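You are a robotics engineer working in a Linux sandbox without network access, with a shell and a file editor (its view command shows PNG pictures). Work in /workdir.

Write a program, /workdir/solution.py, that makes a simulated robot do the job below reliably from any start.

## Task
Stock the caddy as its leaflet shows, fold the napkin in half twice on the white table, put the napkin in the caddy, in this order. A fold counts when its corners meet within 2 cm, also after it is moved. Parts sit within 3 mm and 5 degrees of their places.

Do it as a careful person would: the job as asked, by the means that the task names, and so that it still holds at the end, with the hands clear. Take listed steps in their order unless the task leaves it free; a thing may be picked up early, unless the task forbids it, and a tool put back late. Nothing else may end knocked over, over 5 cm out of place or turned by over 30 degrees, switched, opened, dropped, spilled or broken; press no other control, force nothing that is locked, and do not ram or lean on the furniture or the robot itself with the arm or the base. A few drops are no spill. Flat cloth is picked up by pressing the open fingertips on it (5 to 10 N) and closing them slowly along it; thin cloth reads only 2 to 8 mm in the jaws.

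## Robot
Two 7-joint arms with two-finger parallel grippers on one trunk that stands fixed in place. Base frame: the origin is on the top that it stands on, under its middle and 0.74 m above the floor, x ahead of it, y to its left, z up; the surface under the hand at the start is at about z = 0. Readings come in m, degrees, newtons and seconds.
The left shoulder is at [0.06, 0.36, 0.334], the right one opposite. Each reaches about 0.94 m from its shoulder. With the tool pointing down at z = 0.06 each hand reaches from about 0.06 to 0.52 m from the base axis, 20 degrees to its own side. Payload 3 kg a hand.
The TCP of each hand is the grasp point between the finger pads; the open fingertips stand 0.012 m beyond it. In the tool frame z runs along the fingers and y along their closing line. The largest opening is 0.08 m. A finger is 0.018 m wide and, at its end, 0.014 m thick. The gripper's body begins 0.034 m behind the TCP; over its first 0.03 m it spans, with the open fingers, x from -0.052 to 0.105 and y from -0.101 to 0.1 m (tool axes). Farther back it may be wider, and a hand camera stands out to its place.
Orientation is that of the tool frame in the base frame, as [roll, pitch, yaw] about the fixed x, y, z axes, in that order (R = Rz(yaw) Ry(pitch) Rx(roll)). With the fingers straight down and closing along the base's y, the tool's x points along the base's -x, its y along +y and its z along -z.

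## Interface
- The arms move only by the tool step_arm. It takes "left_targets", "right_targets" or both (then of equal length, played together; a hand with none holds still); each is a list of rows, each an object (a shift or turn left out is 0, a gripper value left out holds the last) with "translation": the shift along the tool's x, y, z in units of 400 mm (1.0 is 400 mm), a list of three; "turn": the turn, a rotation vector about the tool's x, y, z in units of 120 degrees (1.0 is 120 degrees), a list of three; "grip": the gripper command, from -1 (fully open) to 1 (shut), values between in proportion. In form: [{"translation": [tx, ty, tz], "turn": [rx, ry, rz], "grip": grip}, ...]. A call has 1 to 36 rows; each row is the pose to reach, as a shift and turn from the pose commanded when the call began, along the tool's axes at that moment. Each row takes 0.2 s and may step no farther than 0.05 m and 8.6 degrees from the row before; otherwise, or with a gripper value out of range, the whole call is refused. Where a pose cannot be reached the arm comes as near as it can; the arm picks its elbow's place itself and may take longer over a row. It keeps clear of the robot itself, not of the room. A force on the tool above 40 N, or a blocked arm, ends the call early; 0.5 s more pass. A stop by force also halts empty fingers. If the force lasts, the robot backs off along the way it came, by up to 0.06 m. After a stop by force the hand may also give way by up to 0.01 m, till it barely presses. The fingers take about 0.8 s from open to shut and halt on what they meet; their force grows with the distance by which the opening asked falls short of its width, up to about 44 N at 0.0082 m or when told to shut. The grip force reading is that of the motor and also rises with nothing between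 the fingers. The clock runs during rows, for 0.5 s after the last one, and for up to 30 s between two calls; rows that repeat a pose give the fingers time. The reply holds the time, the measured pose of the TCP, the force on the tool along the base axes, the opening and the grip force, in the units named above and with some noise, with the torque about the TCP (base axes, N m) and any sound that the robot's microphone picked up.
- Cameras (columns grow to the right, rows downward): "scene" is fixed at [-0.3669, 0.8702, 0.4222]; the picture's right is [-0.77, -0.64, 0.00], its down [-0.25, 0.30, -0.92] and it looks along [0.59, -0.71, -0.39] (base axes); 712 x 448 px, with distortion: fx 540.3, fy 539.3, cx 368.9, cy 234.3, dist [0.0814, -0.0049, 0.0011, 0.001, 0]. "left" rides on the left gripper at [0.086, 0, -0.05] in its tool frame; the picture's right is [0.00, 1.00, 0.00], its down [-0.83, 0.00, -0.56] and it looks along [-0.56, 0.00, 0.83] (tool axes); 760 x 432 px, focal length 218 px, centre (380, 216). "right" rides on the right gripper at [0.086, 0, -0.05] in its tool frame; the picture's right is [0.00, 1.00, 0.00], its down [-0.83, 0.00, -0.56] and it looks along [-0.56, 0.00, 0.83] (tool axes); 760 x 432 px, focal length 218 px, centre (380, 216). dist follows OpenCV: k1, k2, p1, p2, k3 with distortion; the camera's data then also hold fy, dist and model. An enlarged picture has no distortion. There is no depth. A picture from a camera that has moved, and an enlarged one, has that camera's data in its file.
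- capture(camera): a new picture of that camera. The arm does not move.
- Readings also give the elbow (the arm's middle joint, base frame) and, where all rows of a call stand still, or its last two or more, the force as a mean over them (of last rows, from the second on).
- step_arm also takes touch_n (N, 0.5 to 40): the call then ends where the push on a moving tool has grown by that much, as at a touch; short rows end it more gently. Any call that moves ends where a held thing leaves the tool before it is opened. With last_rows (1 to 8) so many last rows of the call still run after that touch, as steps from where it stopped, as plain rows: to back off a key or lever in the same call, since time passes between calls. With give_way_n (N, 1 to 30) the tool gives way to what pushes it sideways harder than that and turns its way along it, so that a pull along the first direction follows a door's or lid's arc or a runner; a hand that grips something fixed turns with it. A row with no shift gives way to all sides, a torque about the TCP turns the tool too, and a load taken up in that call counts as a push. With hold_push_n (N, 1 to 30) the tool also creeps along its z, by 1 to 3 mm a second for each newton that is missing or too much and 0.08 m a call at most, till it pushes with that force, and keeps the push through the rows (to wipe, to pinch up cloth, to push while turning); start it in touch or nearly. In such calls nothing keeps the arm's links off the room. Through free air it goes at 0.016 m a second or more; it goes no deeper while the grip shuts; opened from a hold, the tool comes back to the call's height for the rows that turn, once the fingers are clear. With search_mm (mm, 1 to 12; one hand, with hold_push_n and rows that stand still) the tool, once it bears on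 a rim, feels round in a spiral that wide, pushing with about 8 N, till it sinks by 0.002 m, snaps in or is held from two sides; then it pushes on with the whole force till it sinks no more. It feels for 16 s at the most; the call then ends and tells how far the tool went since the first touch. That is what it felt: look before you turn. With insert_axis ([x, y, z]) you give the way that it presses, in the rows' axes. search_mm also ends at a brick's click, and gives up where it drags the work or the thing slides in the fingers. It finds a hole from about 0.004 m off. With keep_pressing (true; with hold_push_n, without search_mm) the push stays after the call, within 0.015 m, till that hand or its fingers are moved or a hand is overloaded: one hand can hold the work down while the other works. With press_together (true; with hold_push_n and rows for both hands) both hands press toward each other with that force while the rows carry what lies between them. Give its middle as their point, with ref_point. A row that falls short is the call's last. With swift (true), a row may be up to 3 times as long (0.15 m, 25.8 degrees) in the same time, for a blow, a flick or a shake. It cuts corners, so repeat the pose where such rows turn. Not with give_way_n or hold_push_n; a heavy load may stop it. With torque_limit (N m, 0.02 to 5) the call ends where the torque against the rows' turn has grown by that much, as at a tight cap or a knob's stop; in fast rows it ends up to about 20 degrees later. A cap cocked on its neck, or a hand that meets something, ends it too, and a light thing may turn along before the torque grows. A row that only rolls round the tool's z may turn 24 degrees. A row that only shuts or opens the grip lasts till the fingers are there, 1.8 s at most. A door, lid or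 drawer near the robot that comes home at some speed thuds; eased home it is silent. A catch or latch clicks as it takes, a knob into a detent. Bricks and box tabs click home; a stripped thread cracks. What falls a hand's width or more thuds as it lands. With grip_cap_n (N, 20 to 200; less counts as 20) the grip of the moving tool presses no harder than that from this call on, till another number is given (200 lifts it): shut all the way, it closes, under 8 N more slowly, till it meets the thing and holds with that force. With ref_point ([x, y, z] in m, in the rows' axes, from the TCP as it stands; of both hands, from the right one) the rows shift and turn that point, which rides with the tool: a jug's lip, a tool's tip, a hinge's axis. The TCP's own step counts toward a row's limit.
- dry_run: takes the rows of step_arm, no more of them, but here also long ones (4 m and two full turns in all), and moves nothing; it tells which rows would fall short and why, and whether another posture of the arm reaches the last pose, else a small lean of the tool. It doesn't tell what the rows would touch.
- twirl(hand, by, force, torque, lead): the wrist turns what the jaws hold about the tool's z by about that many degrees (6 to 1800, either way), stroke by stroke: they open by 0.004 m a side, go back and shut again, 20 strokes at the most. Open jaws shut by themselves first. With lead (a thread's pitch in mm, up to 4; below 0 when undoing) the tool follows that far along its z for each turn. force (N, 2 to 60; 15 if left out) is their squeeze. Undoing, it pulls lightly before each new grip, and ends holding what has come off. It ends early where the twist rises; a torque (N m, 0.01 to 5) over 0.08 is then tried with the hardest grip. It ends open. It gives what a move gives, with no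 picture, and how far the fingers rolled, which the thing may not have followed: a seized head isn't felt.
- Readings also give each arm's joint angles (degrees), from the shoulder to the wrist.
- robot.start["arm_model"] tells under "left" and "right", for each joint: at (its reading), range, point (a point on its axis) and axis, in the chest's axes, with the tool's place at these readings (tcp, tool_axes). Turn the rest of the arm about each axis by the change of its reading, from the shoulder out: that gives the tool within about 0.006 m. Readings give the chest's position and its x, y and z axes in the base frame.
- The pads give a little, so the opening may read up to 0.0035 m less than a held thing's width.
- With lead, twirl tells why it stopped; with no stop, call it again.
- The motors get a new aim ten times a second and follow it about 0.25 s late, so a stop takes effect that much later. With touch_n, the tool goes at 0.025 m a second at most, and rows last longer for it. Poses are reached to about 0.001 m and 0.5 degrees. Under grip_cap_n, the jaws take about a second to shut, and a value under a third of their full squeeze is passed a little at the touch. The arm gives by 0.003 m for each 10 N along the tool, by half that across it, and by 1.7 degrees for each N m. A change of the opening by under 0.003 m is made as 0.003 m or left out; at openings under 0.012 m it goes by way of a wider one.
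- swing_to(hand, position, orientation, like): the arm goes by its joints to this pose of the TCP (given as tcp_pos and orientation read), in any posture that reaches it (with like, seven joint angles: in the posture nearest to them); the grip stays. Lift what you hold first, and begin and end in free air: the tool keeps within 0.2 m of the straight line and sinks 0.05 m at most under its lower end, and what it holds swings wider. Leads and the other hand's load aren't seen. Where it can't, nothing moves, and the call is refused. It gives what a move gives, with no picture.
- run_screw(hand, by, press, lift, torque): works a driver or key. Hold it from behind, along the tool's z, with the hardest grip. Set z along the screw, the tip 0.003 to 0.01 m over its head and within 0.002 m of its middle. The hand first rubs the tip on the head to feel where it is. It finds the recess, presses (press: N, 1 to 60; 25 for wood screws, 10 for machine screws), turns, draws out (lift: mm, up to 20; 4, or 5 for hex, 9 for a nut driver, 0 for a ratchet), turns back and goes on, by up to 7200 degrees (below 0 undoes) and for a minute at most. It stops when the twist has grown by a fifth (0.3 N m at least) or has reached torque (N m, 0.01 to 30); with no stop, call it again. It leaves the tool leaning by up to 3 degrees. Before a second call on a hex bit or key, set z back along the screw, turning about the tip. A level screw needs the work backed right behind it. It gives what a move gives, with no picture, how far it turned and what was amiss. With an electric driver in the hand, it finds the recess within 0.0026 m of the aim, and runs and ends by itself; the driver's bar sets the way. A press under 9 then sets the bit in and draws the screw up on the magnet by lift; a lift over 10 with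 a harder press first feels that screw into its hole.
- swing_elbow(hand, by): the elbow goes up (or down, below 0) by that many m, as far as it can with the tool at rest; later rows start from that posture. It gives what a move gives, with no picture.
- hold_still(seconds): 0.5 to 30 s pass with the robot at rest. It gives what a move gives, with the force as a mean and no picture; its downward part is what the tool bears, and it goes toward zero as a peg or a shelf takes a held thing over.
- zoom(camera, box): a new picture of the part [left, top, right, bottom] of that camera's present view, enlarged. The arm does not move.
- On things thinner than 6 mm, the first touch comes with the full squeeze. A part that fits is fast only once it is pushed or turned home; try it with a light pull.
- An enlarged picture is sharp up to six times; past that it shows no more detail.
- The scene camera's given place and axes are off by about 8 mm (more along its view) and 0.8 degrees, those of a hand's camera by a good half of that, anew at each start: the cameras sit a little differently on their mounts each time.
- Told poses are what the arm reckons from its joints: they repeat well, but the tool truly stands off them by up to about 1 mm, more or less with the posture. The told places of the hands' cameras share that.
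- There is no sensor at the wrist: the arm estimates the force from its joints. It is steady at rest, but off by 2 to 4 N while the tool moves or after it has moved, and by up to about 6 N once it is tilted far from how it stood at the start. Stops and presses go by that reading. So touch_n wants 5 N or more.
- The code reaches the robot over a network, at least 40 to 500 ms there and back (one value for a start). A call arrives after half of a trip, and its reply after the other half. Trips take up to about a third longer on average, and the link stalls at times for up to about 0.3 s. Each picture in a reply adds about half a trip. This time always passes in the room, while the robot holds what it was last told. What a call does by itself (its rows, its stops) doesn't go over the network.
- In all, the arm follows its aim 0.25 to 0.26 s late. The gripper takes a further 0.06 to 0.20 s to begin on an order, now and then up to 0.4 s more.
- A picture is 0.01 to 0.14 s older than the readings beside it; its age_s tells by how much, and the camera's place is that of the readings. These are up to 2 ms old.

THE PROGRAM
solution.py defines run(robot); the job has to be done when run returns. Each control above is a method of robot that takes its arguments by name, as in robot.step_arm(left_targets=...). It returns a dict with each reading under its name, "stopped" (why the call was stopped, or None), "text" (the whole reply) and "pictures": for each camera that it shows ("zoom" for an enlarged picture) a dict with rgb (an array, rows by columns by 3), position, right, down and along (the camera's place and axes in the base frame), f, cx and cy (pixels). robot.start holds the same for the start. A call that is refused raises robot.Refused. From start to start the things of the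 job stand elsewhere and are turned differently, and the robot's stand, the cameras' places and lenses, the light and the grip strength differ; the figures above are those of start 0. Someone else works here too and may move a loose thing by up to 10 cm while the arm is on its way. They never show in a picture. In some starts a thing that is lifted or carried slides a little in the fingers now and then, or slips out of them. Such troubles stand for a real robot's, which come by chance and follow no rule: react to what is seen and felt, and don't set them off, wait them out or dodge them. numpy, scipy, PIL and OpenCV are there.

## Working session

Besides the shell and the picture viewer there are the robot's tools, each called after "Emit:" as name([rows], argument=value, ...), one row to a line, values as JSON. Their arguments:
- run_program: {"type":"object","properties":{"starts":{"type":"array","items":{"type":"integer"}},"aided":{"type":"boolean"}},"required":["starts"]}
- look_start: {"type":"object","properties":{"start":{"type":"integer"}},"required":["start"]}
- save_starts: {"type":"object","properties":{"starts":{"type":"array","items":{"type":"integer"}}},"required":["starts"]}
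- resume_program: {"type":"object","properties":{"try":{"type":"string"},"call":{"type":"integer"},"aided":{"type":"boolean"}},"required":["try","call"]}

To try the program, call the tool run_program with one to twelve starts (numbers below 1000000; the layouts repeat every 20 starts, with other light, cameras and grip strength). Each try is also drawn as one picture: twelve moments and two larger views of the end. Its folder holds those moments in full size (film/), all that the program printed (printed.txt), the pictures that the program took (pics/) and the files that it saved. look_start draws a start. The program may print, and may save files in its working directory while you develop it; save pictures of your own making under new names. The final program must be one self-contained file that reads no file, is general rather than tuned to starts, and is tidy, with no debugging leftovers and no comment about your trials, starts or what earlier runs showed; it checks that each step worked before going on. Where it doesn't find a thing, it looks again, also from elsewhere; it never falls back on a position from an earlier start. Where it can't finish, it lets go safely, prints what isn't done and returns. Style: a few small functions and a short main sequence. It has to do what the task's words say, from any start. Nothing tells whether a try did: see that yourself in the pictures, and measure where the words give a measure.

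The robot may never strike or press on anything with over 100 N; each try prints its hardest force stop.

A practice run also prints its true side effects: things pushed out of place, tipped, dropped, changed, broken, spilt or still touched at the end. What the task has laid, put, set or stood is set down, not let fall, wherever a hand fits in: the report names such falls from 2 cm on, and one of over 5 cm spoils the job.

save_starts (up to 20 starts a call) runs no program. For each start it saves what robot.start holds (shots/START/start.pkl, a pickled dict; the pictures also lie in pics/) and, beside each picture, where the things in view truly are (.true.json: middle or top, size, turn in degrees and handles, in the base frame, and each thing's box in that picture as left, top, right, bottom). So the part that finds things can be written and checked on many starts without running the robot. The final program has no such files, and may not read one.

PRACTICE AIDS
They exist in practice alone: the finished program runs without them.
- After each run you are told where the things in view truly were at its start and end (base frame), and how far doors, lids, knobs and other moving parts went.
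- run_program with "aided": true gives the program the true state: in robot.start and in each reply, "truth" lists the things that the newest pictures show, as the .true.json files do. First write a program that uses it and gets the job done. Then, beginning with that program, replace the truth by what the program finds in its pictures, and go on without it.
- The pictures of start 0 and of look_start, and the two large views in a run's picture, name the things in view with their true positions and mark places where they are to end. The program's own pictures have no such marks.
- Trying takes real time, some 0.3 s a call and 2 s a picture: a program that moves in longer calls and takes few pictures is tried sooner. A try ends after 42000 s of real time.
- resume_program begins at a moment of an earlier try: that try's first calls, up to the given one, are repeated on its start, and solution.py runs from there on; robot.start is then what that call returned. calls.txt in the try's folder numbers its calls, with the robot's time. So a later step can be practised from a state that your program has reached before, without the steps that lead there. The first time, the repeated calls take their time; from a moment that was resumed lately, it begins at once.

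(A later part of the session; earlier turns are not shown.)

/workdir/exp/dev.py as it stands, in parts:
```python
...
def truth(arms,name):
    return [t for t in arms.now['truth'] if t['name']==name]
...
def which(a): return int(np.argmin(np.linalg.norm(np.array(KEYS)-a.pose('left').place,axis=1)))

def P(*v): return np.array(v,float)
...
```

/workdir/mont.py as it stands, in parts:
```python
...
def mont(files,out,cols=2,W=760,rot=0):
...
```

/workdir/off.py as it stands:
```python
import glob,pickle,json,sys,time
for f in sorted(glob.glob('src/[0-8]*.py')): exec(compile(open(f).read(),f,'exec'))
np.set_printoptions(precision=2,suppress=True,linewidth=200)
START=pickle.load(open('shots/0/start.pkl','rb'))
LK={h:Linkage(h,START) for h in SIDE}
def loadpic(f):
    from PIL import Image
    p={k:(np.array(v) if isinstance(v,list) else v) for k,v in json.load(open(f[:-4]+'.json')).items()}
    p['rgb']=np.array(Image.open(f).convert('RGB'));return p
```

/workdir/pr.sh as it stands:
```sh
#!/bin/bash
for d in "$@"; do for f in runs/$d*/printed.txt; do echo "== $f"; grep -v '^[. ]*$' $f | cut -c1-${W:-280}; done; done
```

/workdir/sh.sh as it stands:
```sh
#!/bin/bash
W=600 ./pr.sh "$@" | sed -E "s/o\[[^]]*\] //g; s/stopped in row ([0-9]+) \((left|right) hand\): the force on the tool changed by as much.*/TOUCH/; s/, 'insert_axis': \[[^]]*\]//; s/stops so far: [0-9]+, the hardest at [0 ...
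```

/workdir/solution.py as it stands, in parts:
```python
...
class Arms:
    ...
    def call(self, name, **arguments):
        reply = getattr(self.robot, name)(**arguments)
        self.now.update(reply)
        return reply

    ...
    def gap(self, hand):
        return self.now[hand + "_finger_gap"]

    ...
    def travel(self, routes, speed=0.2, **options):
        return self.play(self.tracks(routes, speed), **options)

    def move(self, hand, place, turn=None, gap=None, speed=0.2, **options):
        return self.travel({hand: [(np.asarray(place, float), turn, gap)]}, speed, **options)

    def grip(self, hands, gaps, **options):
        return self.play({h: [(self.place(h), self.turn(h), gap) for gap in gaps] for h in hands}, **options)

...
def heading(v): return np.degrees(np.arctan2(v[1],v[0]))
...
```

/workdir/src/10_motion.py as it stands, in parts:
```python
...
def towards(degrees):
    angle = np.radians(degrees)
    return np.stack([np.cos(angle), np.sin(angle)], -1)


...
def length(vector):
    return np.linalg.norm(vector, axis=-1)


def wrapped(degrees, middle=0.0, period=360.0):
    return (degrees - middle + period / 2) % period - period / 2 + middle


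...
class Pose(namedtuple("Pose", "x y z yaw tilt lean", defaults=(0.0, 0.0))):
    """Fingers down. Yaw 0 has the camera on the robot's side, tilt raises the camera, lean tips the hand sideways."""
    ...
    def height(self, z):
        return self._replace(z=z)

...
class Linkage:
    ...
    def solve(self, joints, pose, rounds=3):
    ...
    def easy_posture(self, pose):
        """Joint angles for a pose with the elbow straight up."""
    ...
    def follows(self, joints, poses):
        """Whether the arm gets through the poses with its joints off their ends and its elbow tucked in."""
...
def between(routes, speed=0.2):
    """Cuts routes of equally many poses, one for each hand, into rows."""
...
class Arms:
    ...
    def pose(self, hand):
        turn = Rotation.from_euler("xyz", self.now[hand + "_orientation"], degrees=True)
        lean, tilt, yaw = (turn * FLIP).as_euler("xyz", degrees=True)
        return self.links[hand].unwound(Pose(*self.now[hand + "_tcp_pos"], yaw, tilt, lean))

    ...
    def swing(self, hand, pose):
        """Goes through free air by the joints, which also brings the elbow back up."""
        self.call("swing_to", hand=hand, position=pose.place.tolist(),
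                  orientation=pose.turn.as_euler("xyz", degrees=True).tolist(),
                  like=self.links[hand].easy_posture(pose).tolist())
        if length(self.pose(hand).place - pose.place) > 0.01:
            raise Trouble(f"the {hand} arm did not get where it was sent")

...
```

```bash
cd /workdir && cat > exp/cl.py <<'E'
WC=P(0.39,-0.15);WV=40
def wp(v,u): return WC+v*towards(WV)+u*towards(WV+90)
def vu(p): p=np.array(p)[...,:2]-WC; return np.round(1000*np.stack([p@towards(WV),p@towards(WV+90)],-1)).astype(int).tolist()
def nap(a):
    t=truth(a,'napkin')
    if t:
        c=np.array(t[0]['own_corners'])
        print('   napkin vu',vu(c),'z',c[:,2],'open',t[0]['lies_open'],'top',t[0]['top_z'],{k:v for k,v in t[0].items() if k not in('name','centre','corners','top_z','own_corners','lies_open','box')})
        return c
def pinch(a,h,pose,w=0.035,push=6,hi=0.1):
    for k in range(3):
        a.move(h,pose.height(hi if k==0 else 0.04),pose.height(0.019),gap=w)
        a.grip([h],[w]*5+list(np.linspace(w,0,int(round(w/0.0035))+1)[1:]),hold_push_n=push)
        a.move(h,pose.height(0.025),gap=0)
        if a.gap(h)>0.001: return True
PARK={'left':Pose(0.33,0.14,0.25,-45),'right':Pose(0.5,-0.38,0.25,0)}
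LOOK=Pose(0.46,-0.15,0.3,0,30)
def top(a,park=True):
    if park:
        if a.pose('left').z<0.12: a.move('left',a.pose('left').height(0.12))
        a.swing('left',PARK['left'])
    if a.pose('right').z<0.12: a.move('right',a.pose('right').height(0.12),gap=0.08)
    a.swing('right',LOOK)
    a.call('zoom',camera='right',box=[130,40,630,324]); return nap(a)
E
cat > exp/e8.py <<'E'
def main(a):
    s=which(a)
    c=top(a)
    a.call('zoom',camera='right',box=[240,140,440,254])
    a.swing('right',Pose(0.45,-0.5,0.27,0))
    g=c[2][:2]+0.024*towards(-140)
    pinch(a,'left',Pose(*g,0,-140))
    c0=nap(a)
    far,near={0:((0.52,-0.22),(0.25,0.06)),1:((0.52,-0.22),(0.25,0.06)),2:((0.5,-0.25),(0.28,0.08)),3:((0.55,-0.2),(0.22,0.02))}[s]
    far,near=P(*far),P(*near); d=(near-far)/length(near-far)
    yaw={0:-50,1:-140,2:-55,3:-40}[s]
    tilt,lean=(-0,0) if s==1 else (0,0)
    a.move('left',Pose(*g,0.15,-140),Pose(*(far+0.04*d),0.48,yaw,tilt,lean))
    a.call('hold_still',seconds=1)
    a.call('zoom',camera='scene',box=[300,60,560,224]); nap(a)
    a.move('left',Pose(*far,0.44,yaw),Pose(*(near-0.05*d),0.07,yaw),Pose(*near,0.05,yaw),speed=0.15)
    a.swing('right',Pose(0.54,-0.2,0.25,0,30))
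    a.call('zoom',camera='right',box=[230,90,580,289]); c=nap(a)
    axis=c[2][:2]-c[0][:2]; axis/=length(axis); n=P(-axis[1],axis[0])
    k=max((1,3),key=lambda k:abs((c[k][:2]-c[0][:2])@n))
    side=np.sign((c[k][:2]-c[0][:2])@n)
    bis=axis*0.6-side*n*0.8
    print('corner',k,side)
    yaw=wrapped(heading(bis),10,180)
    pinch(a,'right',Pose(*(c[k][:2]+0.024*bis),0,yaw))
    a.call('capture',camera='right'); nap(a)
    Y={'left':WV-90,'right':WV-90+(180 if yaw>40 else 0)}
    a.travel({h:[a.pose(h).height(0.15),Pose(*wp(0,SIDE[h]*0.125),0.38,Y[h])] for h in SIDE})
    a.travel({h:[Pose(*wp(0,SIDE[h]*0.17),0.38,Y[h])] for h in SIDE},speed=0.025,touch_n=5)
    d=length(a.pose('left').spot-a.pose('right').spot)/2-0.005
    print('half',d)
    a.call('zoom',camera='scene',box=[300,60,560,224]); nap(a)
    a.travel({h:[Pose(*wp(v,SIDE[h]*d),z,Y[h]) for v,z in[(0,0.38),(-0.15,0.36),(-0.14,0.28),(0.10,0.03),(0.145,0.018)]] for h in SIDE},speed=0.15)
    a.grip(SIDE,[0.035])
    top(a)
    a.call('zoom',camera='right',box=[300,130,460,221])
E
cat > build.sh <<'E'
#!/bin/bash
cat src/[0-8]*.py exp/dev.py "$@" > solution.py && python3 -m py_compile solution.py && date
E
./build.sh exp/cl.py exp/e8.py; python3 - <<'E'
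from off import *
L=LK['left']
for far in [(0.49,-0.19,0.48),(0.52,-0.22,0.44),(0.5,-0.25,0.44),(0.55,-0.2,0.44)]:
  for yaw,t in [(-50,0),(-140,0),(-50,-20),(-50,20)]:
    a=Pose(0.48,-0.15,0.15,-140);q=L.easy_posture(a)
    tr=between([[a,Pose(*far,yaw,t)]])[0]
    ok=L.follows(q,tr)
    for p in tr:q=L.solve(q,p)
    print(far,yaw,t,ok,q)
E
```

```text
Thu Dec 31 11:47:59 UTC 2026
(0.49, -0.19, 0.48) -50 0 True [ 59.17  33.21 -12.94  49.71   7.1   97.69  -0.77]
(0.49, -0.19, 0.48) -140 0 True [ 51.77  32.74   0.39  49.79  -0.22  97.47 -87.95]
(0.49, -0.19, 0.48) -50 -20 True [ 61.21  13.45 -10.44  85.7    2.19  61.08   0.74]
(0.49, -0.19, 0.48) -50 20 False [ 53.57  55.65 -10.47  13.32   7.7  129.98  -6.66]
(0.52, -0.22, 0.44) -50 0 False [ 55.82  47.92 -12.44  30.71   9.43 101.92  -0.73]
(0.52, -0.22, 0.44) -140 0 False [ 51.5   39.58   0.17  45.38  -0.11  95.02 -88.38]
(0.52, -0.22, 0.44) -50 -20 True [ 61.9   22.33 -12.9   79.05   5.36  59.18  -1.16]
(0.52, -0.22, 0.44) -50 20 False [ 57.08  45.86 -11.97  39.48   6.   113.4  -10.96]
(0.5, -0.25, 0.44) -50 0 False [ 55.4   58.17 -10.31  12.44   9.54 109.61   2.46]
(0.5, -0.25, 0.44) -140 0 False [ 54.12  50.4    0.22  26.38  -0.17 103.21 -85.75]
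(0.5, -0.25, 0.44) -50 -20 True [ 64.25  25.09 -12.87  74.92   4.85  60.61   1.85]
(0.5, -0.25, 0.44) -50 20 False [ 59.    43.27  -8.6   45.06   3.39 109.88  -9.74]
(0.55, -0.2, 0.44) -50 0 False [ 48.88  60.39  -0.54   7.27   0.5  112.04  -1.25]
(0.55, -0.2, 0.44) -140 0 False [ 48.95  47.45  -0.36  31.21   0.27 101.35 -91.26]
(0.55, -0.2, 0.44) -50 -20 True [ 59.18  23.24 -13.42  77.74   6.99  59.7   -4.75]
(0.55, -0.2, 0.44) -50 20 False [ 54.51  47.34 -12.38  36.96   5.88 114.26 -13.56]
```

```bash
cd /workdir && python3 - <<'E'
s=open('exp/e8.py').read()
s=s.replace("yaw={0:-50,1:-140,2:-55,3:-40}[s]","yaw={0:-50,1:-80,2:-55,3:-20}[s]")
s=s.replace("tilt,lean=(-0,0) if s==1 else (0,0)","tilt,lean=-25,0")
s=s.replace("Pose(*far,0.44,yaw)","Pose(*far,0.44,yaw,tilt)")
open('exp/e8.py','w').write(s)
E
./build.sh exp/cl.py exp/e8.py
```

```text
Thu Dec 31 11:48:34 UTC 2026
```

Emit:
run_program(starts=[0,1,2,3], aided=true)

```text
start 0: the program ran to its end; ended at 58 s after 29 calls; force stops 0; side effects: none; picture: runs/008_start0/film.png
truly, at the start (base frame, m): white salt shaker middle [0.402, -0.447, 0.04], turned 90.0 degrees; black pepper shaker middle [0.402, -0.52, 0.04], turned 90.0 degrees; hot sauce bottle middle [0.402, -0.593, 0.064], turned -90.0 degrees; honey pot middle [0.328, -0.56, 0.031], turned 90.0 degrees; honey pot lid middle [0.328, -0.48, 0.021], turned 90.0 degrees; steel shaker cap middle [0.254, -0.447, 0.014], turned 90.0 degrees; steel shaker cap middle [0.254, -0.52, 0.014], turned 90.0 degrees; black sauce cap middle [0.254, -0.593, 0.015], turned 90.0 degrees; napkin middle [0.411, -0.239, 0.024], its own corners [[0.364, -0.354, 0.004], [0.411, -0.261, 0.001], [0.502, -0.132, 0.001], [0.342, -0.228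, 0.006]], 22% lying open; white table top [0.365, -0.085, 0.0], turned -90.0 degrees; caddy top [0.328, -0.52, 0.006], turned -90.0 degrees; wooden table caddy middle [0.357, -0.52, 0.011], turned -90.0 degrees; leaflet middle [0.659, 0.196, 0.133], turned -97.0 degrees
truly, at the end (base frame, m): white salt shaker middle [0.402, -0.447, 0.04], turned 90.0 degrees; black pepper shaker middle [0.402, -0.52, 0.04], turned 90.0 degrees; hot sauce bottle middle [0.402, -0.593, 0.064], turned -90.0 degrees; honey pot middle [0.328, -0.56, 0.031], turned 90.0 degrees; honey pot lid middle [0.328, -0.48, 0.021], turned 90.0 degrees; steel shaker cap middle [0.254, -0.447, 0.014], turned 90.0 degrees; steel shaker cap middle [0.254, -0.52, 0.014], turned 90.0 degrees; black sauce cap middle [0.254, -0.593, 0.015], turned 90.0 degrees; napkin middle [0.427, -0.16, 0.001], its own corners [[0.442, -0.395, 0.013], [0.572, -0.167, 0.003], [0.415, 0.075, 0.01], [0.199, -0.167, 0.001]], 93% lying open; white table top [0.365, -0.085, 0.0], turned -90.0 degrees; caddy top [0.328, -0.52, 0.006], turned -90.0 degrees; blue shorts middle [0.334, 0.352, 0.04], its own corners (two of the hem, then the upper outer ends) [[0.391, 0.168, 0.034], [0.407, 0.186, 0.042], [0.487, 0.3, 0.033], [0.487, 0.289, 0.042]], the middle of its top edge [0.495, 0.48, 0.048], 33% lying open; folded beige shorts middle [0.346, 0.325, 0.024], turned -89.0 degrees; folded grey shorts middle [0.338, 0.322, 0.008], turned -91.0 degrees; leaflet middle [0.659, 0.196, 0.133], turned -97.0 degrees

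start 1: the program ran to its end; ended at 81 s after 35 calls; force stops 0; side effects: none; picture: runs/008_start1/film.png
truly, at the start (base frame, m): white salt shaker middle [0.402, -0.447, 0.04], turned 90.0 degrees; black pepper shaker middle [0.402, -0.52, 0.04], turned 90.0 degrees; hot sauce bottle middle [0.402, -0.593, 0.064], turned -90.0 degrees; honey pot middle [0.328, -0.56, 0.031], turned 90.0 degrees; honey pot lid middle [0.328, -0.48, 0.021], turned 90.0 degrees; steel shaker cap middle [0.254, -0.447, 0.014], turned 90.0 degrees; steel shaker cap middle [0.254, -0.52, 0.014], turned 90.0 degrees; black sauce cap middle [0.254, -0.593, 0.015], turned 90.0 degrees; napkin middle [0.411, -0.239, 0.024], its own corners [[0.364, -0.354, 0.004], [0.411, -0.261, 0.001], [0.502, -0.132, 0.001], [0.342, -0.228, 0.006]], 22% lying open; white table top [0.365, -0.085, 0.0], turned -90.0 degrees; caddy top [0.328, -0.52, 0.006], turned -90.0 degrees; wooden table caddy middle [0.357, -0.52, 0.011], turned -90.0 degrees; leaflet middle [0.632, 0.268, 0.133], turned -95.0 degrees
truly, at the end (base frame, m): white salt shaker middle [0.402, -0.447, 0.04], turned 90.0 degrees; black pepper shaker middle [0.402, -0.52, 0.04], turned 90.0 degrees; hot sauce bottle middle [0.402, -0.593, 0.064], turned -90.0 degrees; honey pot middle [0.328, -0.56, 0.031], turned 90.0 degrees; honey pot lid middle [0.328, -0.48, 0.021], turned 90.0 degrees; steel shaker cap middle [0.254, -0.447, 0.014], turned 90.0 degrees; steel shaker cap middle [0.254, -0.52, 0.014], turned 90.0 degrees; black sauce cap middle [0.254, -0.593, 0.015], turned 90.0 degrees; napkin middle [0.289, -0.087, 0.015], its own corners [[0.354, -0.157, 0.011], [0.268, -0.081, 0.001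], [0.398, 0.089, 0.013], [0.173, -0.039, 0.001]], 30% lying open; white table top [0.365, -0.085, 0.0], turned -90.0 degrees; caddy top [0.328, -0.52, 0.006], turned -90.0 degrees; blue shorts middle [0.334, 0.352, 0.04], its own corners (two of the hem, then the upper outer ends) [[0.391, 0.168, 0.034], [0.407, 0.186, 0.042], [0.487, 0.3, 0.033], [0.487, 0.289, 0.042]], the middle of its top edge [0.495, 0.48, 0.048], 33% lying open; folded beige shorts middle [0.346, 0.325, 0.024], turned -89.0 degrees; folded grey shorts middle [0.338, 0.322, 0.008], turned -91.0 degrees; leaflet middle [0.632, 0.268, 0.133], turned -95.0 degrees

start 2: the program ran to its end; ended at 81 s after 32 calls; force stops 0; side effects: none; picture: runs/008_start2/film.png
truly, at the start (base frame, m): white salt shaker middle [0.402, -0.447, 0.04], turned 90.0 degrees; black pepper shaker middle [0.402, -0.52, 0.04], turned 90.0 degrees; hot sauce bottle middle [0.402, -0.593, 0.064], turned -90.0 degrees; honey pot middle [0.328, -0.56, 0.031], turned 90.0 degrees; honey pot lid middle [0.328, -0.48, 0.021], turned 90.0 degrees; steel shaker cap middle [0.254, -0.447, 0.014], turned 90.0 degrees; steel shaker cap middle [0.254, -0.52, 0.014], turned 90.0 degrees; black sauce cap middle [0.254, -0.593, 0.015], turned 90.0 degrees; napkin middle [0.411, -0.239, 0.024], its own corners [[0.364, -0.354, 0.004], [0.411, -0.261, 0.001], [0.502, -0.132, 0.001], [0.342, -0.228, 0.006]], 22% lying open; white table top [0.365, -0.085, 0.0], turned -90.0 degrees; caddy top [0.328, -0.52, 0.006], turned -90.0 degrees; wooden table caddy middle [0.357, -0.52, 0.011], turned -90.0 degrees; leaflet middle [0.632, 0.228, 0.133], turned -94.0 degrees
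truly, at the end (base frame, m): white salt shaker middle [0.402, -0.447, 0.04], turned 90.0 degrees; black pepper shaker middle [0.402, -0.52, 0.04], turned 90.0 degrees; hot sauce bottle middle [0.402, -0.593, 0.064], turned -90.0 degrees; honey pot middle [0.328, -0.56, 0.031], turned 90.0 degrees; honey pot lid middle [0.328, -0.48, 0.021], turned 90.0 degrees; steel shaker cap middle [0.254, -0.447, 0.014], turned 90.0 degrees; steel shaker cap middle [0.254, -0.52, 0.014], turned 90.0 degrees; black sauce cap middle [0.254, -0.593, 0.015], turned 90.0 degrees; napkin middle [0.401, -0.156, 0.003], its own corners [[0.395, -0.393, 0.001], [0.617, -0.168, 0.001], [0.402, 0.07, 0.007], [0.185, -0.136, 0.001]], 91% lying open; white table top [0.365, -0.085, 0.0], turned -90.0 degrees; caddy top [0.328, -0.52, 0.006], turned -90.0 degrees; blue shorts middle [0.334, 0.352, 0.04], its own corners (two of the hem, then the upper outer ends) [[0.391, 0.168, 0.034], [0.407, 0.186, 0.042], [0.487, 0.3, 0.033], [0.487, 0.289, 0.042]], the middle of its top edge [0.495, 0.48, 0.048], 33% lying open; folded beige shorts middle [0.346, 0.325, 0.024], turned -89.0 degrees; folded grey shorts middle [0.338, 0.322, 0.008], turned -91.0 degrees; leaflet middle [0.632, 0.228, 0.133], turned -94.0 degrees

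start 3: the program ran to its end; ended at 76 s after 32 calls; force stops 0; side effects: none; picture: runs/008_start3/film.png
truly, at the start (base frame, m): white salt shaker middle [0.402, -0.447, 0.04], turned 90.0 degrees; black pepper shaker middle [0.402, -0.52, 0.04], turned 90.0 degrees; hot sauce bottle middle [0.402, -0.593, 0.064], turned -90.0 degrees; honey pot middle [0.328, -0.56, 0.031], turned 90.0 degrees; honey pot lid middle [0.328, -0.48, 0.021], turned 90.0 degrees; steel shaker cap middle [0.254, -0.447, 0.014], turned 90.0 degrees; steel shaker cap middle [0.254, -0.52, 0.014], turned 90.0 degrees; black sauce cap middle [0.254, -0.593, 0.015], turned 90.0 degrees; napkin middle [0.411, -0.239, 0.024], its own corners [[0.363, -0.354, 0.004], [0.411, -0.261, 0.001], [0.502, -0.132, 0.001], [0.342, -0.228, 0.006]], 22% lying open; white table top [0.365, -0.085, 0.0], turned -90.0 degrees; caddy top [0.328, -0.52, 0.006], turned -90.0 degrees; wooden table caddy middle [0.357, -0.52, 0.011], turned -90.0 degrees; leaflet middle [0.643, 0.222, 0.133], turned -90.0 degrees
truly, at the end (base frame, m): white salt shaker middle [0.402, -0.447, 0.04], turned 90.0 degrees; black pepper shaker middle [0.402, -0.52, 0.04], turned 90.0 degrees; hot sauce bottle middle [0.402, -0.593, 0.064], turned -90.0 degrees; honey pot middle [0.328, -0.56, 0.031], turned 90.0 degrees; honey pot lid middle [0.328, -0.48, 0.021], turned 90.0 degrees; steel shaker cap middle [0.254, -0.447, 0.014], turned 90.0 degrees; steel shaker cap middle [0.254, -0.52, 0.014], turned 90.0 degrees; black sauce cap middle [0.254, -0.593, 0.015], turned 90.0 degrees; napkin middle [0.412, -0.155, 0.003], its own corners [[0.415, -0.386, 0.011], [0.628, -0.159, 0.001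], [0.417, 0.076, 0.006], [0.189, -0.144, 0.001]], 92% lying open; white table top [0.365, -0.085, 0.0], turned -90.0 degrees; caddy top [0.328, -0.52, 0.006], turned -90.0 degrees; blue shorts middle [0.334, 0.352, 0.04], its own corners (two of the hem, then the upper outer ends) [[0.391, 0.168, 0.034], [0.407, 0.186, 0.042], [0.487, 0.3, 0.033], [0.487, 0.289, 0.042]], the middle of its top edge [0.495, 0.479, 0.048], 33% lying open; folded beige shorts middle [0.346, 0.325, 0.024], turned -89.0 degrees; folded grey shorts middle [0.338, 0.322, 0.008], turned -91.0 degrees; leaflet middle [0.643, 0.222, 0.133], turned -90.0 degrees
```

```bash
cd /workdir; ./sh.sh 008_start2 | cut -c1-200; for s in 0 1 3; do ./sh.sh 008_start$s | grep -E "napkin|corner|half|hold_push|real" | cut -c1-170; done; ls runs/008_start*/pics/*zoom.png | tr '\n' ' '; python3 - <<'E'
import glob,mont
fs=[]
for s in range(4):
    z=sorted(glob.glob(f'runs/008_start{s}/pics/*zoom.png')); fs+=[z[3],z[5]]
mont.mont(fs,'view/m.jpg',2,760)
E
```

```text
== runs/008_start2/printed.txt
#1 t=3.1 l [0.3302 0.1399 0.2502] [-45   0   0] F[0.8, 1.3, 1.4] g0.0799/0.1  
#2 t=5.8 r [ 0.4594 -0.1491  0.2996] [ 0 30  0] F[-1.9, 1.0, 1.2] g0.0799/0.0  
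   napkin vu [[-151, -140], [-55, -99], [97, -58], [-87, -29]] z [0.004 0.001 0.001 0.006] open 0.22 top 0.069 {}
#5 t=9.4 r [ 0.4502 -0.5005  0.2697] [0 0 0] F[-1.2, 2.1, 1.1] g0.0799/0.0  
#6 t=13.6 l [ 0.4814 -0.1486  0.0192] [-140    0    0] F[1.2, 1.1, 1.1] g0.0349/0.0  
#7 t=19.0 l [ 0.4822 -0.1488  0.0135] [-140    0    0] F[1.3, 0.7, 6.1] g0.0018/24.8 {'hold_push_n': 6} 
#8 t=20.1 l [ 0.4827 -0.1468  0.0225] [-140    0    0] F[0.8, 0.8, -1.0] g0.0018/24.9  
   napkin vu [[-150, -137], [-55, -99], [97, -58], [-85, -32]] z [0.005 0.001 0.022 0.001] open 0.21 top 0.063 {}
#9 t=24.3 l [ 0.4784 -0.217   0.48  ] [-56 -25   0] F[0.9, 1.6, -1.1] g0.0018/25.3  
#10 t=26.2 l [ 0.4784 -0.217   0.4798] [-55 -25   0] F[0.8, 1.9, -0.9] g0.0018/25.7 r [ 0.4501 -0.5003  0.2697] [0 0 0] F[-1.2, 1.6, 1.1] g0.0799/0.0 {'seconds': 1} 
   napkin vu [[7, -178], [15, -212], [27, -87], [88, -136]] z [0.054 0.213 0.47  0.185] open 0.1 top 0.481 {}
#12 t=32.0 l [0.278  0.0793 0.0495] [-55   0   0] F[-0.1, 1.3, 0.9] g0.0018/25.0  
#13 t=35.0 r [ 0.5404 -0.2008  0.25  ] [ 0 30  0] F[-2.8, 0.1, 1.0] g0.0799/0.0  
   napkin vu [[-99, -153], [125, -30], [64, 270], [72, -6]] z [0.001 0.001 0.049 0.001] open 0.42 top 0.05 {}
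corner 1 -1.0
#15 t=38.8 r [ 0.4811 -0.0846  0.0195] [-18   0   0] F[0.7, 0.7, 1.5] g0.0356/0.2  
#16 t=48.5 r [ 0.4812 -0.0851  0.0135] [-18   0   0] F[0.7, 1.6, 6.2] g0.0/19.9 {'hold_push_n': 6} 
#17 t=49.6 r [ 0.4819 -0.0861  0.0225] [-18   0   0] F[1.2, 1.0, 0.2] g0.0/19.0  
#18 t=50.9 r [ 0.4822 -0.0852  0.0187] [-18   0   0] F[-0.1, 2.3, 0.4] g0.0349/0.1  
#19 t=55.5 r [ 0.4827 -0.0844  0.0145] [-18   0   0] F[-2.6, 3.0, 7.1] g0.0094/24.7 {'hold_push_n': 6} 
#20 t=56.6 r [ 0.481  -0.0865  0.0213] [-18   0   0] F[-1.0, 3.8, -0.6] g0.0022/6.5  
   napkin vu [[-100, -154], [133, -32], [64, 270], [73, -4]] z [0.001 0.014 0.049 0.001] open 0.4 top 0.05 {}
#22 t=61.2 l [ 0.3112 -0.0552  0.38  ] [-50   0   0] F[1.7, 1.0, 0.2] g0.0018/25.2 r [ 0.472  -0.2447  0.3798] [-50   0   0] F[1.0, 1.0, 2.1] g0.0022/6.8  
#23 t=63.0 l [ 0.3039 -0.0468  0.3802] [-50   0   0] F[0.6, 1.6, 0.9] g0.0018/25.2 r [ 0.4784 -0.2534  0.38  ] [-50   0   0] F[-0.7, 2.8, 2.0] g0.0022/6.6 {'touch_n': 5} TOUCH
half 0.13021631743247558
   napkin vu [[11, -178], [2, -167], [0, 158], [19, 138]] z [0.067 0.373 0.38  0.069] open 0.11 top 0.38 {}
#25 t=70.1 l [0.418  0.0453 0.0186] [-50   0   0] F[0.6, 2.2, 0.2] g0.0018/25.0 r [ 0.5873 -0.1583  0.0201] [-50   0   0] F[-2.0, 1.1, 0.9] g0.0022/6.4  
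#26 t=71.6 l [0.418  0.0453 0.0186] [-50   0   0] F[0.6, 2.3, 0.1] g0.0349/0.1 r [ 0.5872 -0.1584  0.0199] [-50   0   0] F[-1.7, 1.2, 0.8] g0.0353/0.1  
#27 t=73.1 l [0.4176 0.0452 0.1203] [-50   0   0] F[0.7, 0.7, 0.4] g0.0349/0.2  
#28 t=75.3 l [0.3302 0.1395 0.2497] [-45   0   0] F[3.6, 0.4, 2.0] g0.0349/0.1  
#29 t=77.5 r [ 0.5868 -0.1579  0.1187] [-50   0   0] F[-0.2, -0.1, 0.0] g0.0799/0.1  
#30 t=79.9 r [ 0.4598 -0.1499  0.2993] [ 0 30  0] F[-1.6, 0.7, 1.4] g0.0799/0.0  
   napkin vu [[-152, -189], [162, -160], [151, 161], [-148, 142]] z [0.001 0.001 0.007 0.001] open 0.91 top 0.018 {}
real 470.77140522003174 11:57:22
   napkin vu [[-151, -140], [-55, -99], [97, -58], [-87, -29]] z [0.004 0.001 0.001 0.006] open 0.22 top 0.069 {}
#7 t=14.6 l [ 0.4837 -0.1471  0.0136] [-140    0    0] F[-0.4, 1.0, 5.5] g0.0018/39.2 {'hold_push_n': 6} 
   napkin vu [[-150, -137], [-55, -99], [94, -57], [-86, -31]] z [0.004 0.001 0.021 0.002] open 0.21 top 0.065 {}
   napkin vu [[28, -161], [21, -185], [53, -78], [130, -128]] z [0.053 0.212 0.469 0.189] open 0.1 top 0.482 {}
   napkin vu [[-49, -175], [51, -26], [29, 274], [92, -29]] z [0.014 0.029 0.05  0.001] open 0.4 top 0.051 {}
corner 3 -1.0
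#16 t=38.9 r [ 0.4546 -0.1093  0.0163] [-7  0  0] F[-0.8, 1.4, 5.7] g0.0027/15.2 {'hold_push_n': 6} 
   napkin vu [[-51, -175], [61, -17], [29, 274], [96, -36]] z [0.015 0.008 0.05  0.001] open 0.4 top 0.051 {}
half 0.14290958386798333
   napkin vu [[-13, -216], [-9, -143], [-1, 169], [0, 107]] z [0.105 0.354 0.379 0.065] open 0.1 top 0.389 {}
   napkin vu [[-118, -221], [128, -130], [164, 156], [-157, 110]] z [0.013 0.003 0.01  0.001] open 0.93 top 0.016 {}
real 387.16376209259033 11:55:59
   napkin vu [[-151, -140], [-55, -99], [97, -58], [-87, -29]] z [0.004 0.001 0.001 0.006] open 0.22 top 0.069 {}
#7 t=16.5 l [ 0.4844 -0.1475  0.0136] [-140    0    0] F[-2.6, 0.3, 5.7] g0.0018/23.7 {'hold_push_n': 6} 
   napkin vu [[-150, -137], [-55, -99], [95, -58], [-85, -32]] z [0.004 0.001 0.021 0.001] open 0.21 top 0.064 {}
   napkin vu [[-19, -117], [-31, -182], [62, -83], [55, -186]] z [0.049 0.214 0.468 0.186] open 0.09 top 0.482 {}
   napkin vu [[-73, -144], [88, -28], [38, 269], [85, -33]] z [0.001 0.001 0.048 0.001] open 0.36 top 0.049 {}
corner 1 -1.0
#16 t=36.6 r [ 0.453  -0.1098  0.0142] [-12   0   0] F[1.5, -0.4, 5.7] g0.0/19.6 {'hold_push_n': 6} 
#19 t=49.4 r [ 0.4537 -0.1096  0.0145] [-12   0   0] F[-0.9, 0.9, 5.9] g0.0/6.5 {'hold_push_n': 6} 
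#22 t=59.3 r [ 0.4534 -0.1095  0.0144] [-12   0   0] F[2.0, 1.3, 4.3] g0.0/18.7 {'hold_push_n': 6} 
   napkin vu [[-76, -142], [107, -28], [38, 270], [91, -39]] z [0.001 0.001 0.048 0.001] open 0.37 top 0.049 {}
half 0.1648671539762764
   napkin vu [[-63, 9], [44, 61], [0, 190], [65, 179]] z [0.001 0.099 0.378 0.071] open 0.1 top 0.378 {}
   napkin vu [[-32, 18], [-49, 131], [160, 178], [-95, 225]] z [0.011 0.001 0.013 0.001] open 0.3 top 0.042 {}
real 471.1636006832123 11:57:23
   napkin vu [[-152, -139], [-55, -99], [97, -58], [-87, -29]] z [0.004 0.001 0.001 0.006] open 0.22 top 0.069 {}
#7 t=18.9 l [ 0.4819 -0.1478  0.0144] [-140    0    0] F[0.9, -0.7, 5.1] g0.0018/44.1 {'hold_push_n': 6} 
   napkin vu [[-149, -136], [-55, -99], [97, -58], [-85, -32]] z [0.004 0.001 0.021 0.001] open 0.21 top 0.064 {}
   napkin vu [[79, -186], [104, -197], [69, -88], [164, -96]] z [0.05  0.212 0.467 0.188] open 0.11 top 0.481 {}
   napkin vu [[-42, -205], [141, 5], [-33, 258], [122, 2]] z [0.011 0.001 0.046 0.001] open 0.43 top 0.047 {}
corner 1 -1.0
#16 t=44.2 r [ 0.4704 -0.0565  0.0142] [2 0 0] F[0.3, -3.0, 5.5] g0.0/34.2 {'hold_push_n': 6} 
#19 t=50.9 r [ 0.4714 -0.0544  0.0144] [2 0 0] F[-1.0, -2.0, 6.9] g0.0016/43.6 {'hold_push_n': 6} 
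   napkin vu [[-46, -204], [148, 9], [-33, 258], [139, 19]] z [0.011 0.001 0.046 0.001] open 0.46 top 0.047 {}
half 0.1392405109530606
   napkin vu [[-13, -190], [13, -161], [2, 167], [12, 134]] z [0.086 0.356 0.377 0.067] open 0.13 top 0.378 {}
   napkin vu [[-133, -197], [177, -160], [166, 156], [-150, 134]] z [0.011 0.001 0.006 0.001] open 0.92 top 0.023 {}
real 432.98808097839355 11:56:46
runs/008_start0/pics/003_zoom.png runs/008_start0/pics/004_zoom.png runs/008_start0/pics/014_zoom.png runs/008_start0/pics/018_zoom.png runs/008_start0/pics/027_zoom.png runs/008_start0/pics/036_zoom.png runs/008_start0/pics/037_zoom.png runs/008_start1/pics/003_zoom.png runs/008_start1/pics/004_zoom.png runs/008_start1/pics/015_zoom.png runs/008_start1/pics/019_zoom.png runs/008_start1/pics/036_zoom.png runs/008_start1/pics/045_zoom.png runs/008_start1/pics/046_zoom.png runs/008_start2/pics/004_zoom.png runs/008_start2/pics/005_zoom.png runs/008_start2/pics/015_zoom.png runs/008_start2/pics/019_zoom.png runs/008_start2/pics/033_zoom.png runs/008_start2/pics/042_zoom.png runs/008_start2/pics/044_zoom.png runs/008_start3/pics/004_zoom.png runs/008_start3/pics/005_zoom.png runs/008_start3/pics/015_zoom.png runs/008_start3/pics/019_zoom.png runs/008_start3/pics/033_zoom.png runs/008_start3/pics/042_zoom.png runs/008_start3/pics/043_zoom.png 
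```

View /workdir/view/m.jpg

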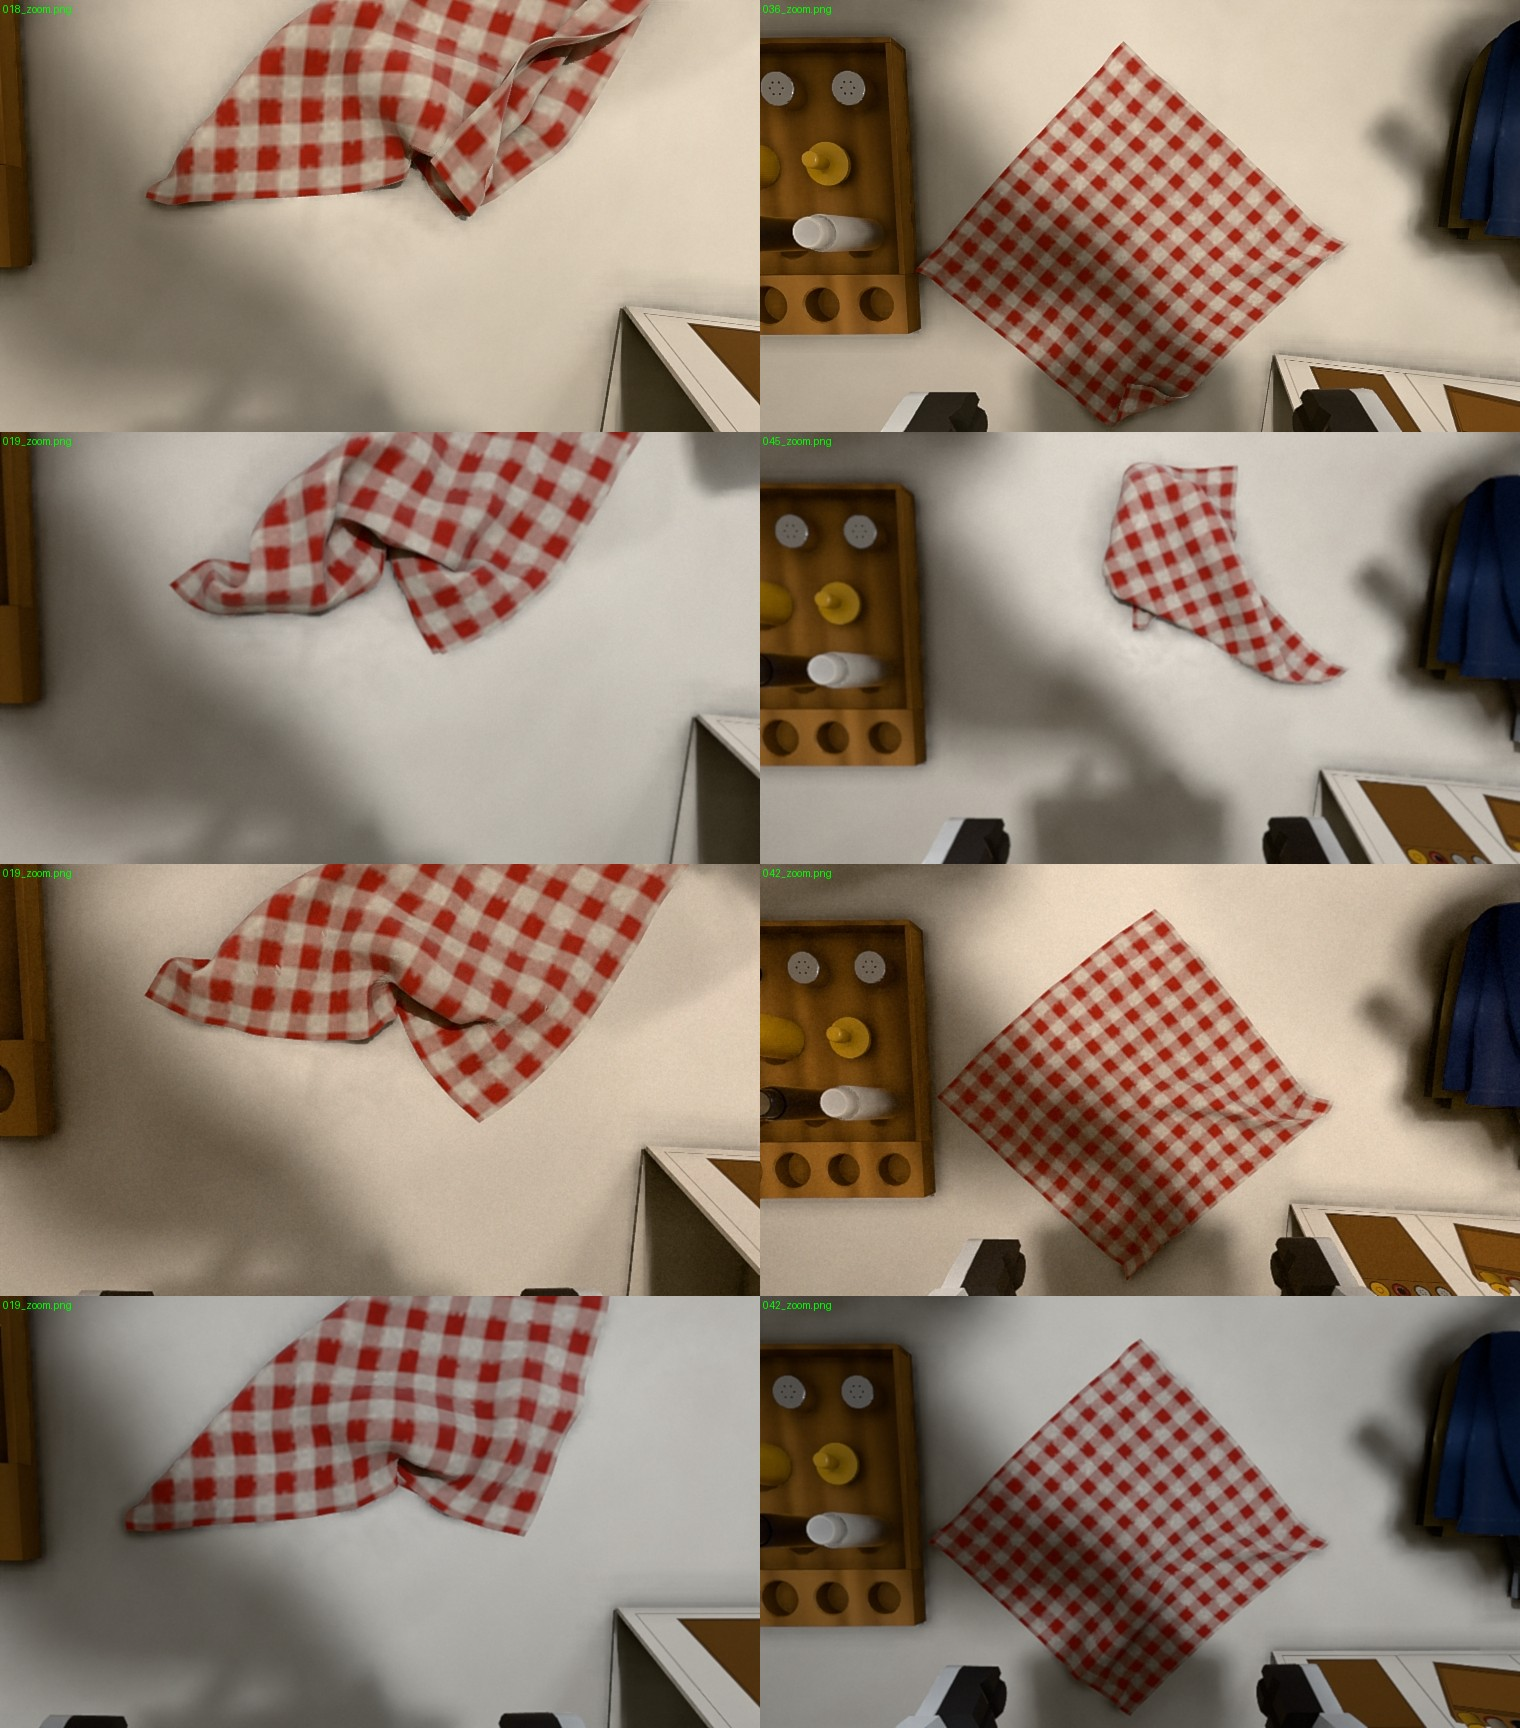

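```bash
cd /workdir
cat > src/20_sight.py <<'E'


# ---------------------------------------------------------------- sight

class View:
    """A hand camera's picture. The mount is the camera's shift and turn from its told pose, in its own axes."""

    def __init__(self, picture, mount):
        self.rgb = np.asarray(picture["rgb"], np.float32)
        self.told = np.array(picture["position"]), np.array([picture[key] for key in ("right", "down", "along")])
        self.focal, self.centre = picture["f"], np.array([picture["cx"], picture["cy"]])
        self.remount(mount)

    def remount(self, mount):
        place, axes = self.told
        self.place = place + mount[:3] @ axes
        self.axes = Rotation.from_rotvec(mount[3:]).as_matrix() @ axes

    def pixels(self, points):
        seen = (points - self.place) @ self.axes.T
        return seen[..., :2] / np.maximum(seen[..., 2:], 1e-3) * self.focal + self.centre

    def spots(self, pixels, z):
        """Where the rays through these pixels meet a level plane."""
        rays = (pixels - self.centre) / self.focal @ self.axes[:2] + self.axes[2]
        return self.place[:2] + rays[..., :2] * ((z - self.place[2]) / rays[..., 2])[..., None]

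    def colours(self, spots, z):
        """The picture sampled at a two-dimensional array of spots on a level plane; black outside it."""
        points = np.concatenate([spots, np.full(spots.shape[:-1] + (1,), z)], -1)
        return cv2.remap(self.rgb, self.pixels(points).astype(np.float32), None, cv2.INTER_LINEAR)


class Chart:
    """A view redrawn from straight above, rows along x and columns along y."""

    def __init__(self, view, middle, reach, z, step=0.001):
        self.origin, self.step = np.asarray(middle) - reach, step
        count = int(2 * reach / step) + 1
        self.grid = self.origin + step * np.dstack(np.indices((count, count)))
        self.rgb = view.colours(self.grid, z)

    def outline(self, mask):
        contours, _ = cv2.findContours(mask.astype(np.uint8), cv2.RETR_EXTERNAL, cv2.CHAIN_APPROX_NONE)
        return self.origin + self.step * max(contours, key=cv2.contourArea)[:, 0, ::-1]

    def read(self, layer, spots):
        cells = np.clip(np.round((spots - self.origin) / self.step).astype(int), 0, len(layer) - 1)
        return layer[cells[..., 0], cells[..., 1]]
E
cat > /tmp/v1.py <<'E'
from off import *
from PIL import Image
ims=[]
for f in ['runs/008_start0/pics/036_zoom.png','runs/008_start2/pics/042_zoom.png']:
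    v=View(loadpic(f),np.zeros(6)); c=Chart(v,(0.4,-0.16),0.25,0.001,0.0007)
    r,g,b=np.moveaxis(cv2.GaussianBlur(c.rgb,(0,0),1.2)+4,2,0)
    red=np.log(r/g); yel=np.log(g/b)
    print(np.median(red[:100,:100]),np.median(yel[:100,:100]))
    ims.append(np.vstack([c.rgb,np.dstack([np.clip(red*400,0,255)]*3)]))
Image.fromarray(np.hstack(ims).astype(np.uint8)).save('view/m.jpg',quality=90)
E
PYTHONPATH=. python3 /tmp/v1.py; cat runs/008_start0/pics/036_zoom.json
```

```text
{"position": [0.4103, -0.1493, 0.3864], "right": [0.0005, 1.0, -0.0021], "down": [0.9972, -0.0003, 0.0751], "along": [0.0751, -0.0022, -0.9972], "f": 331.4, "cx": 380.0, "cy": 267.7, "age_s": 0.049}Traceback (most recent call last):
  File "/tmp/v1.py", line 1, in <module>
    from off import *
  File "/workdir/off.py", line 2, in <module>
    for f in sorted(glob.glob('src/[0-8]*.py')): exec(compile(open(f).read(),f,'exec'))
                                                 ~~~~^^^^^^^^^^^^^^^^^^^^^^^^^^^^^^^^^^
  File "src/10_motion.py", line 5, in <module>
    import cv2
ModuleNotFoundError: No module named 'cv2'
```

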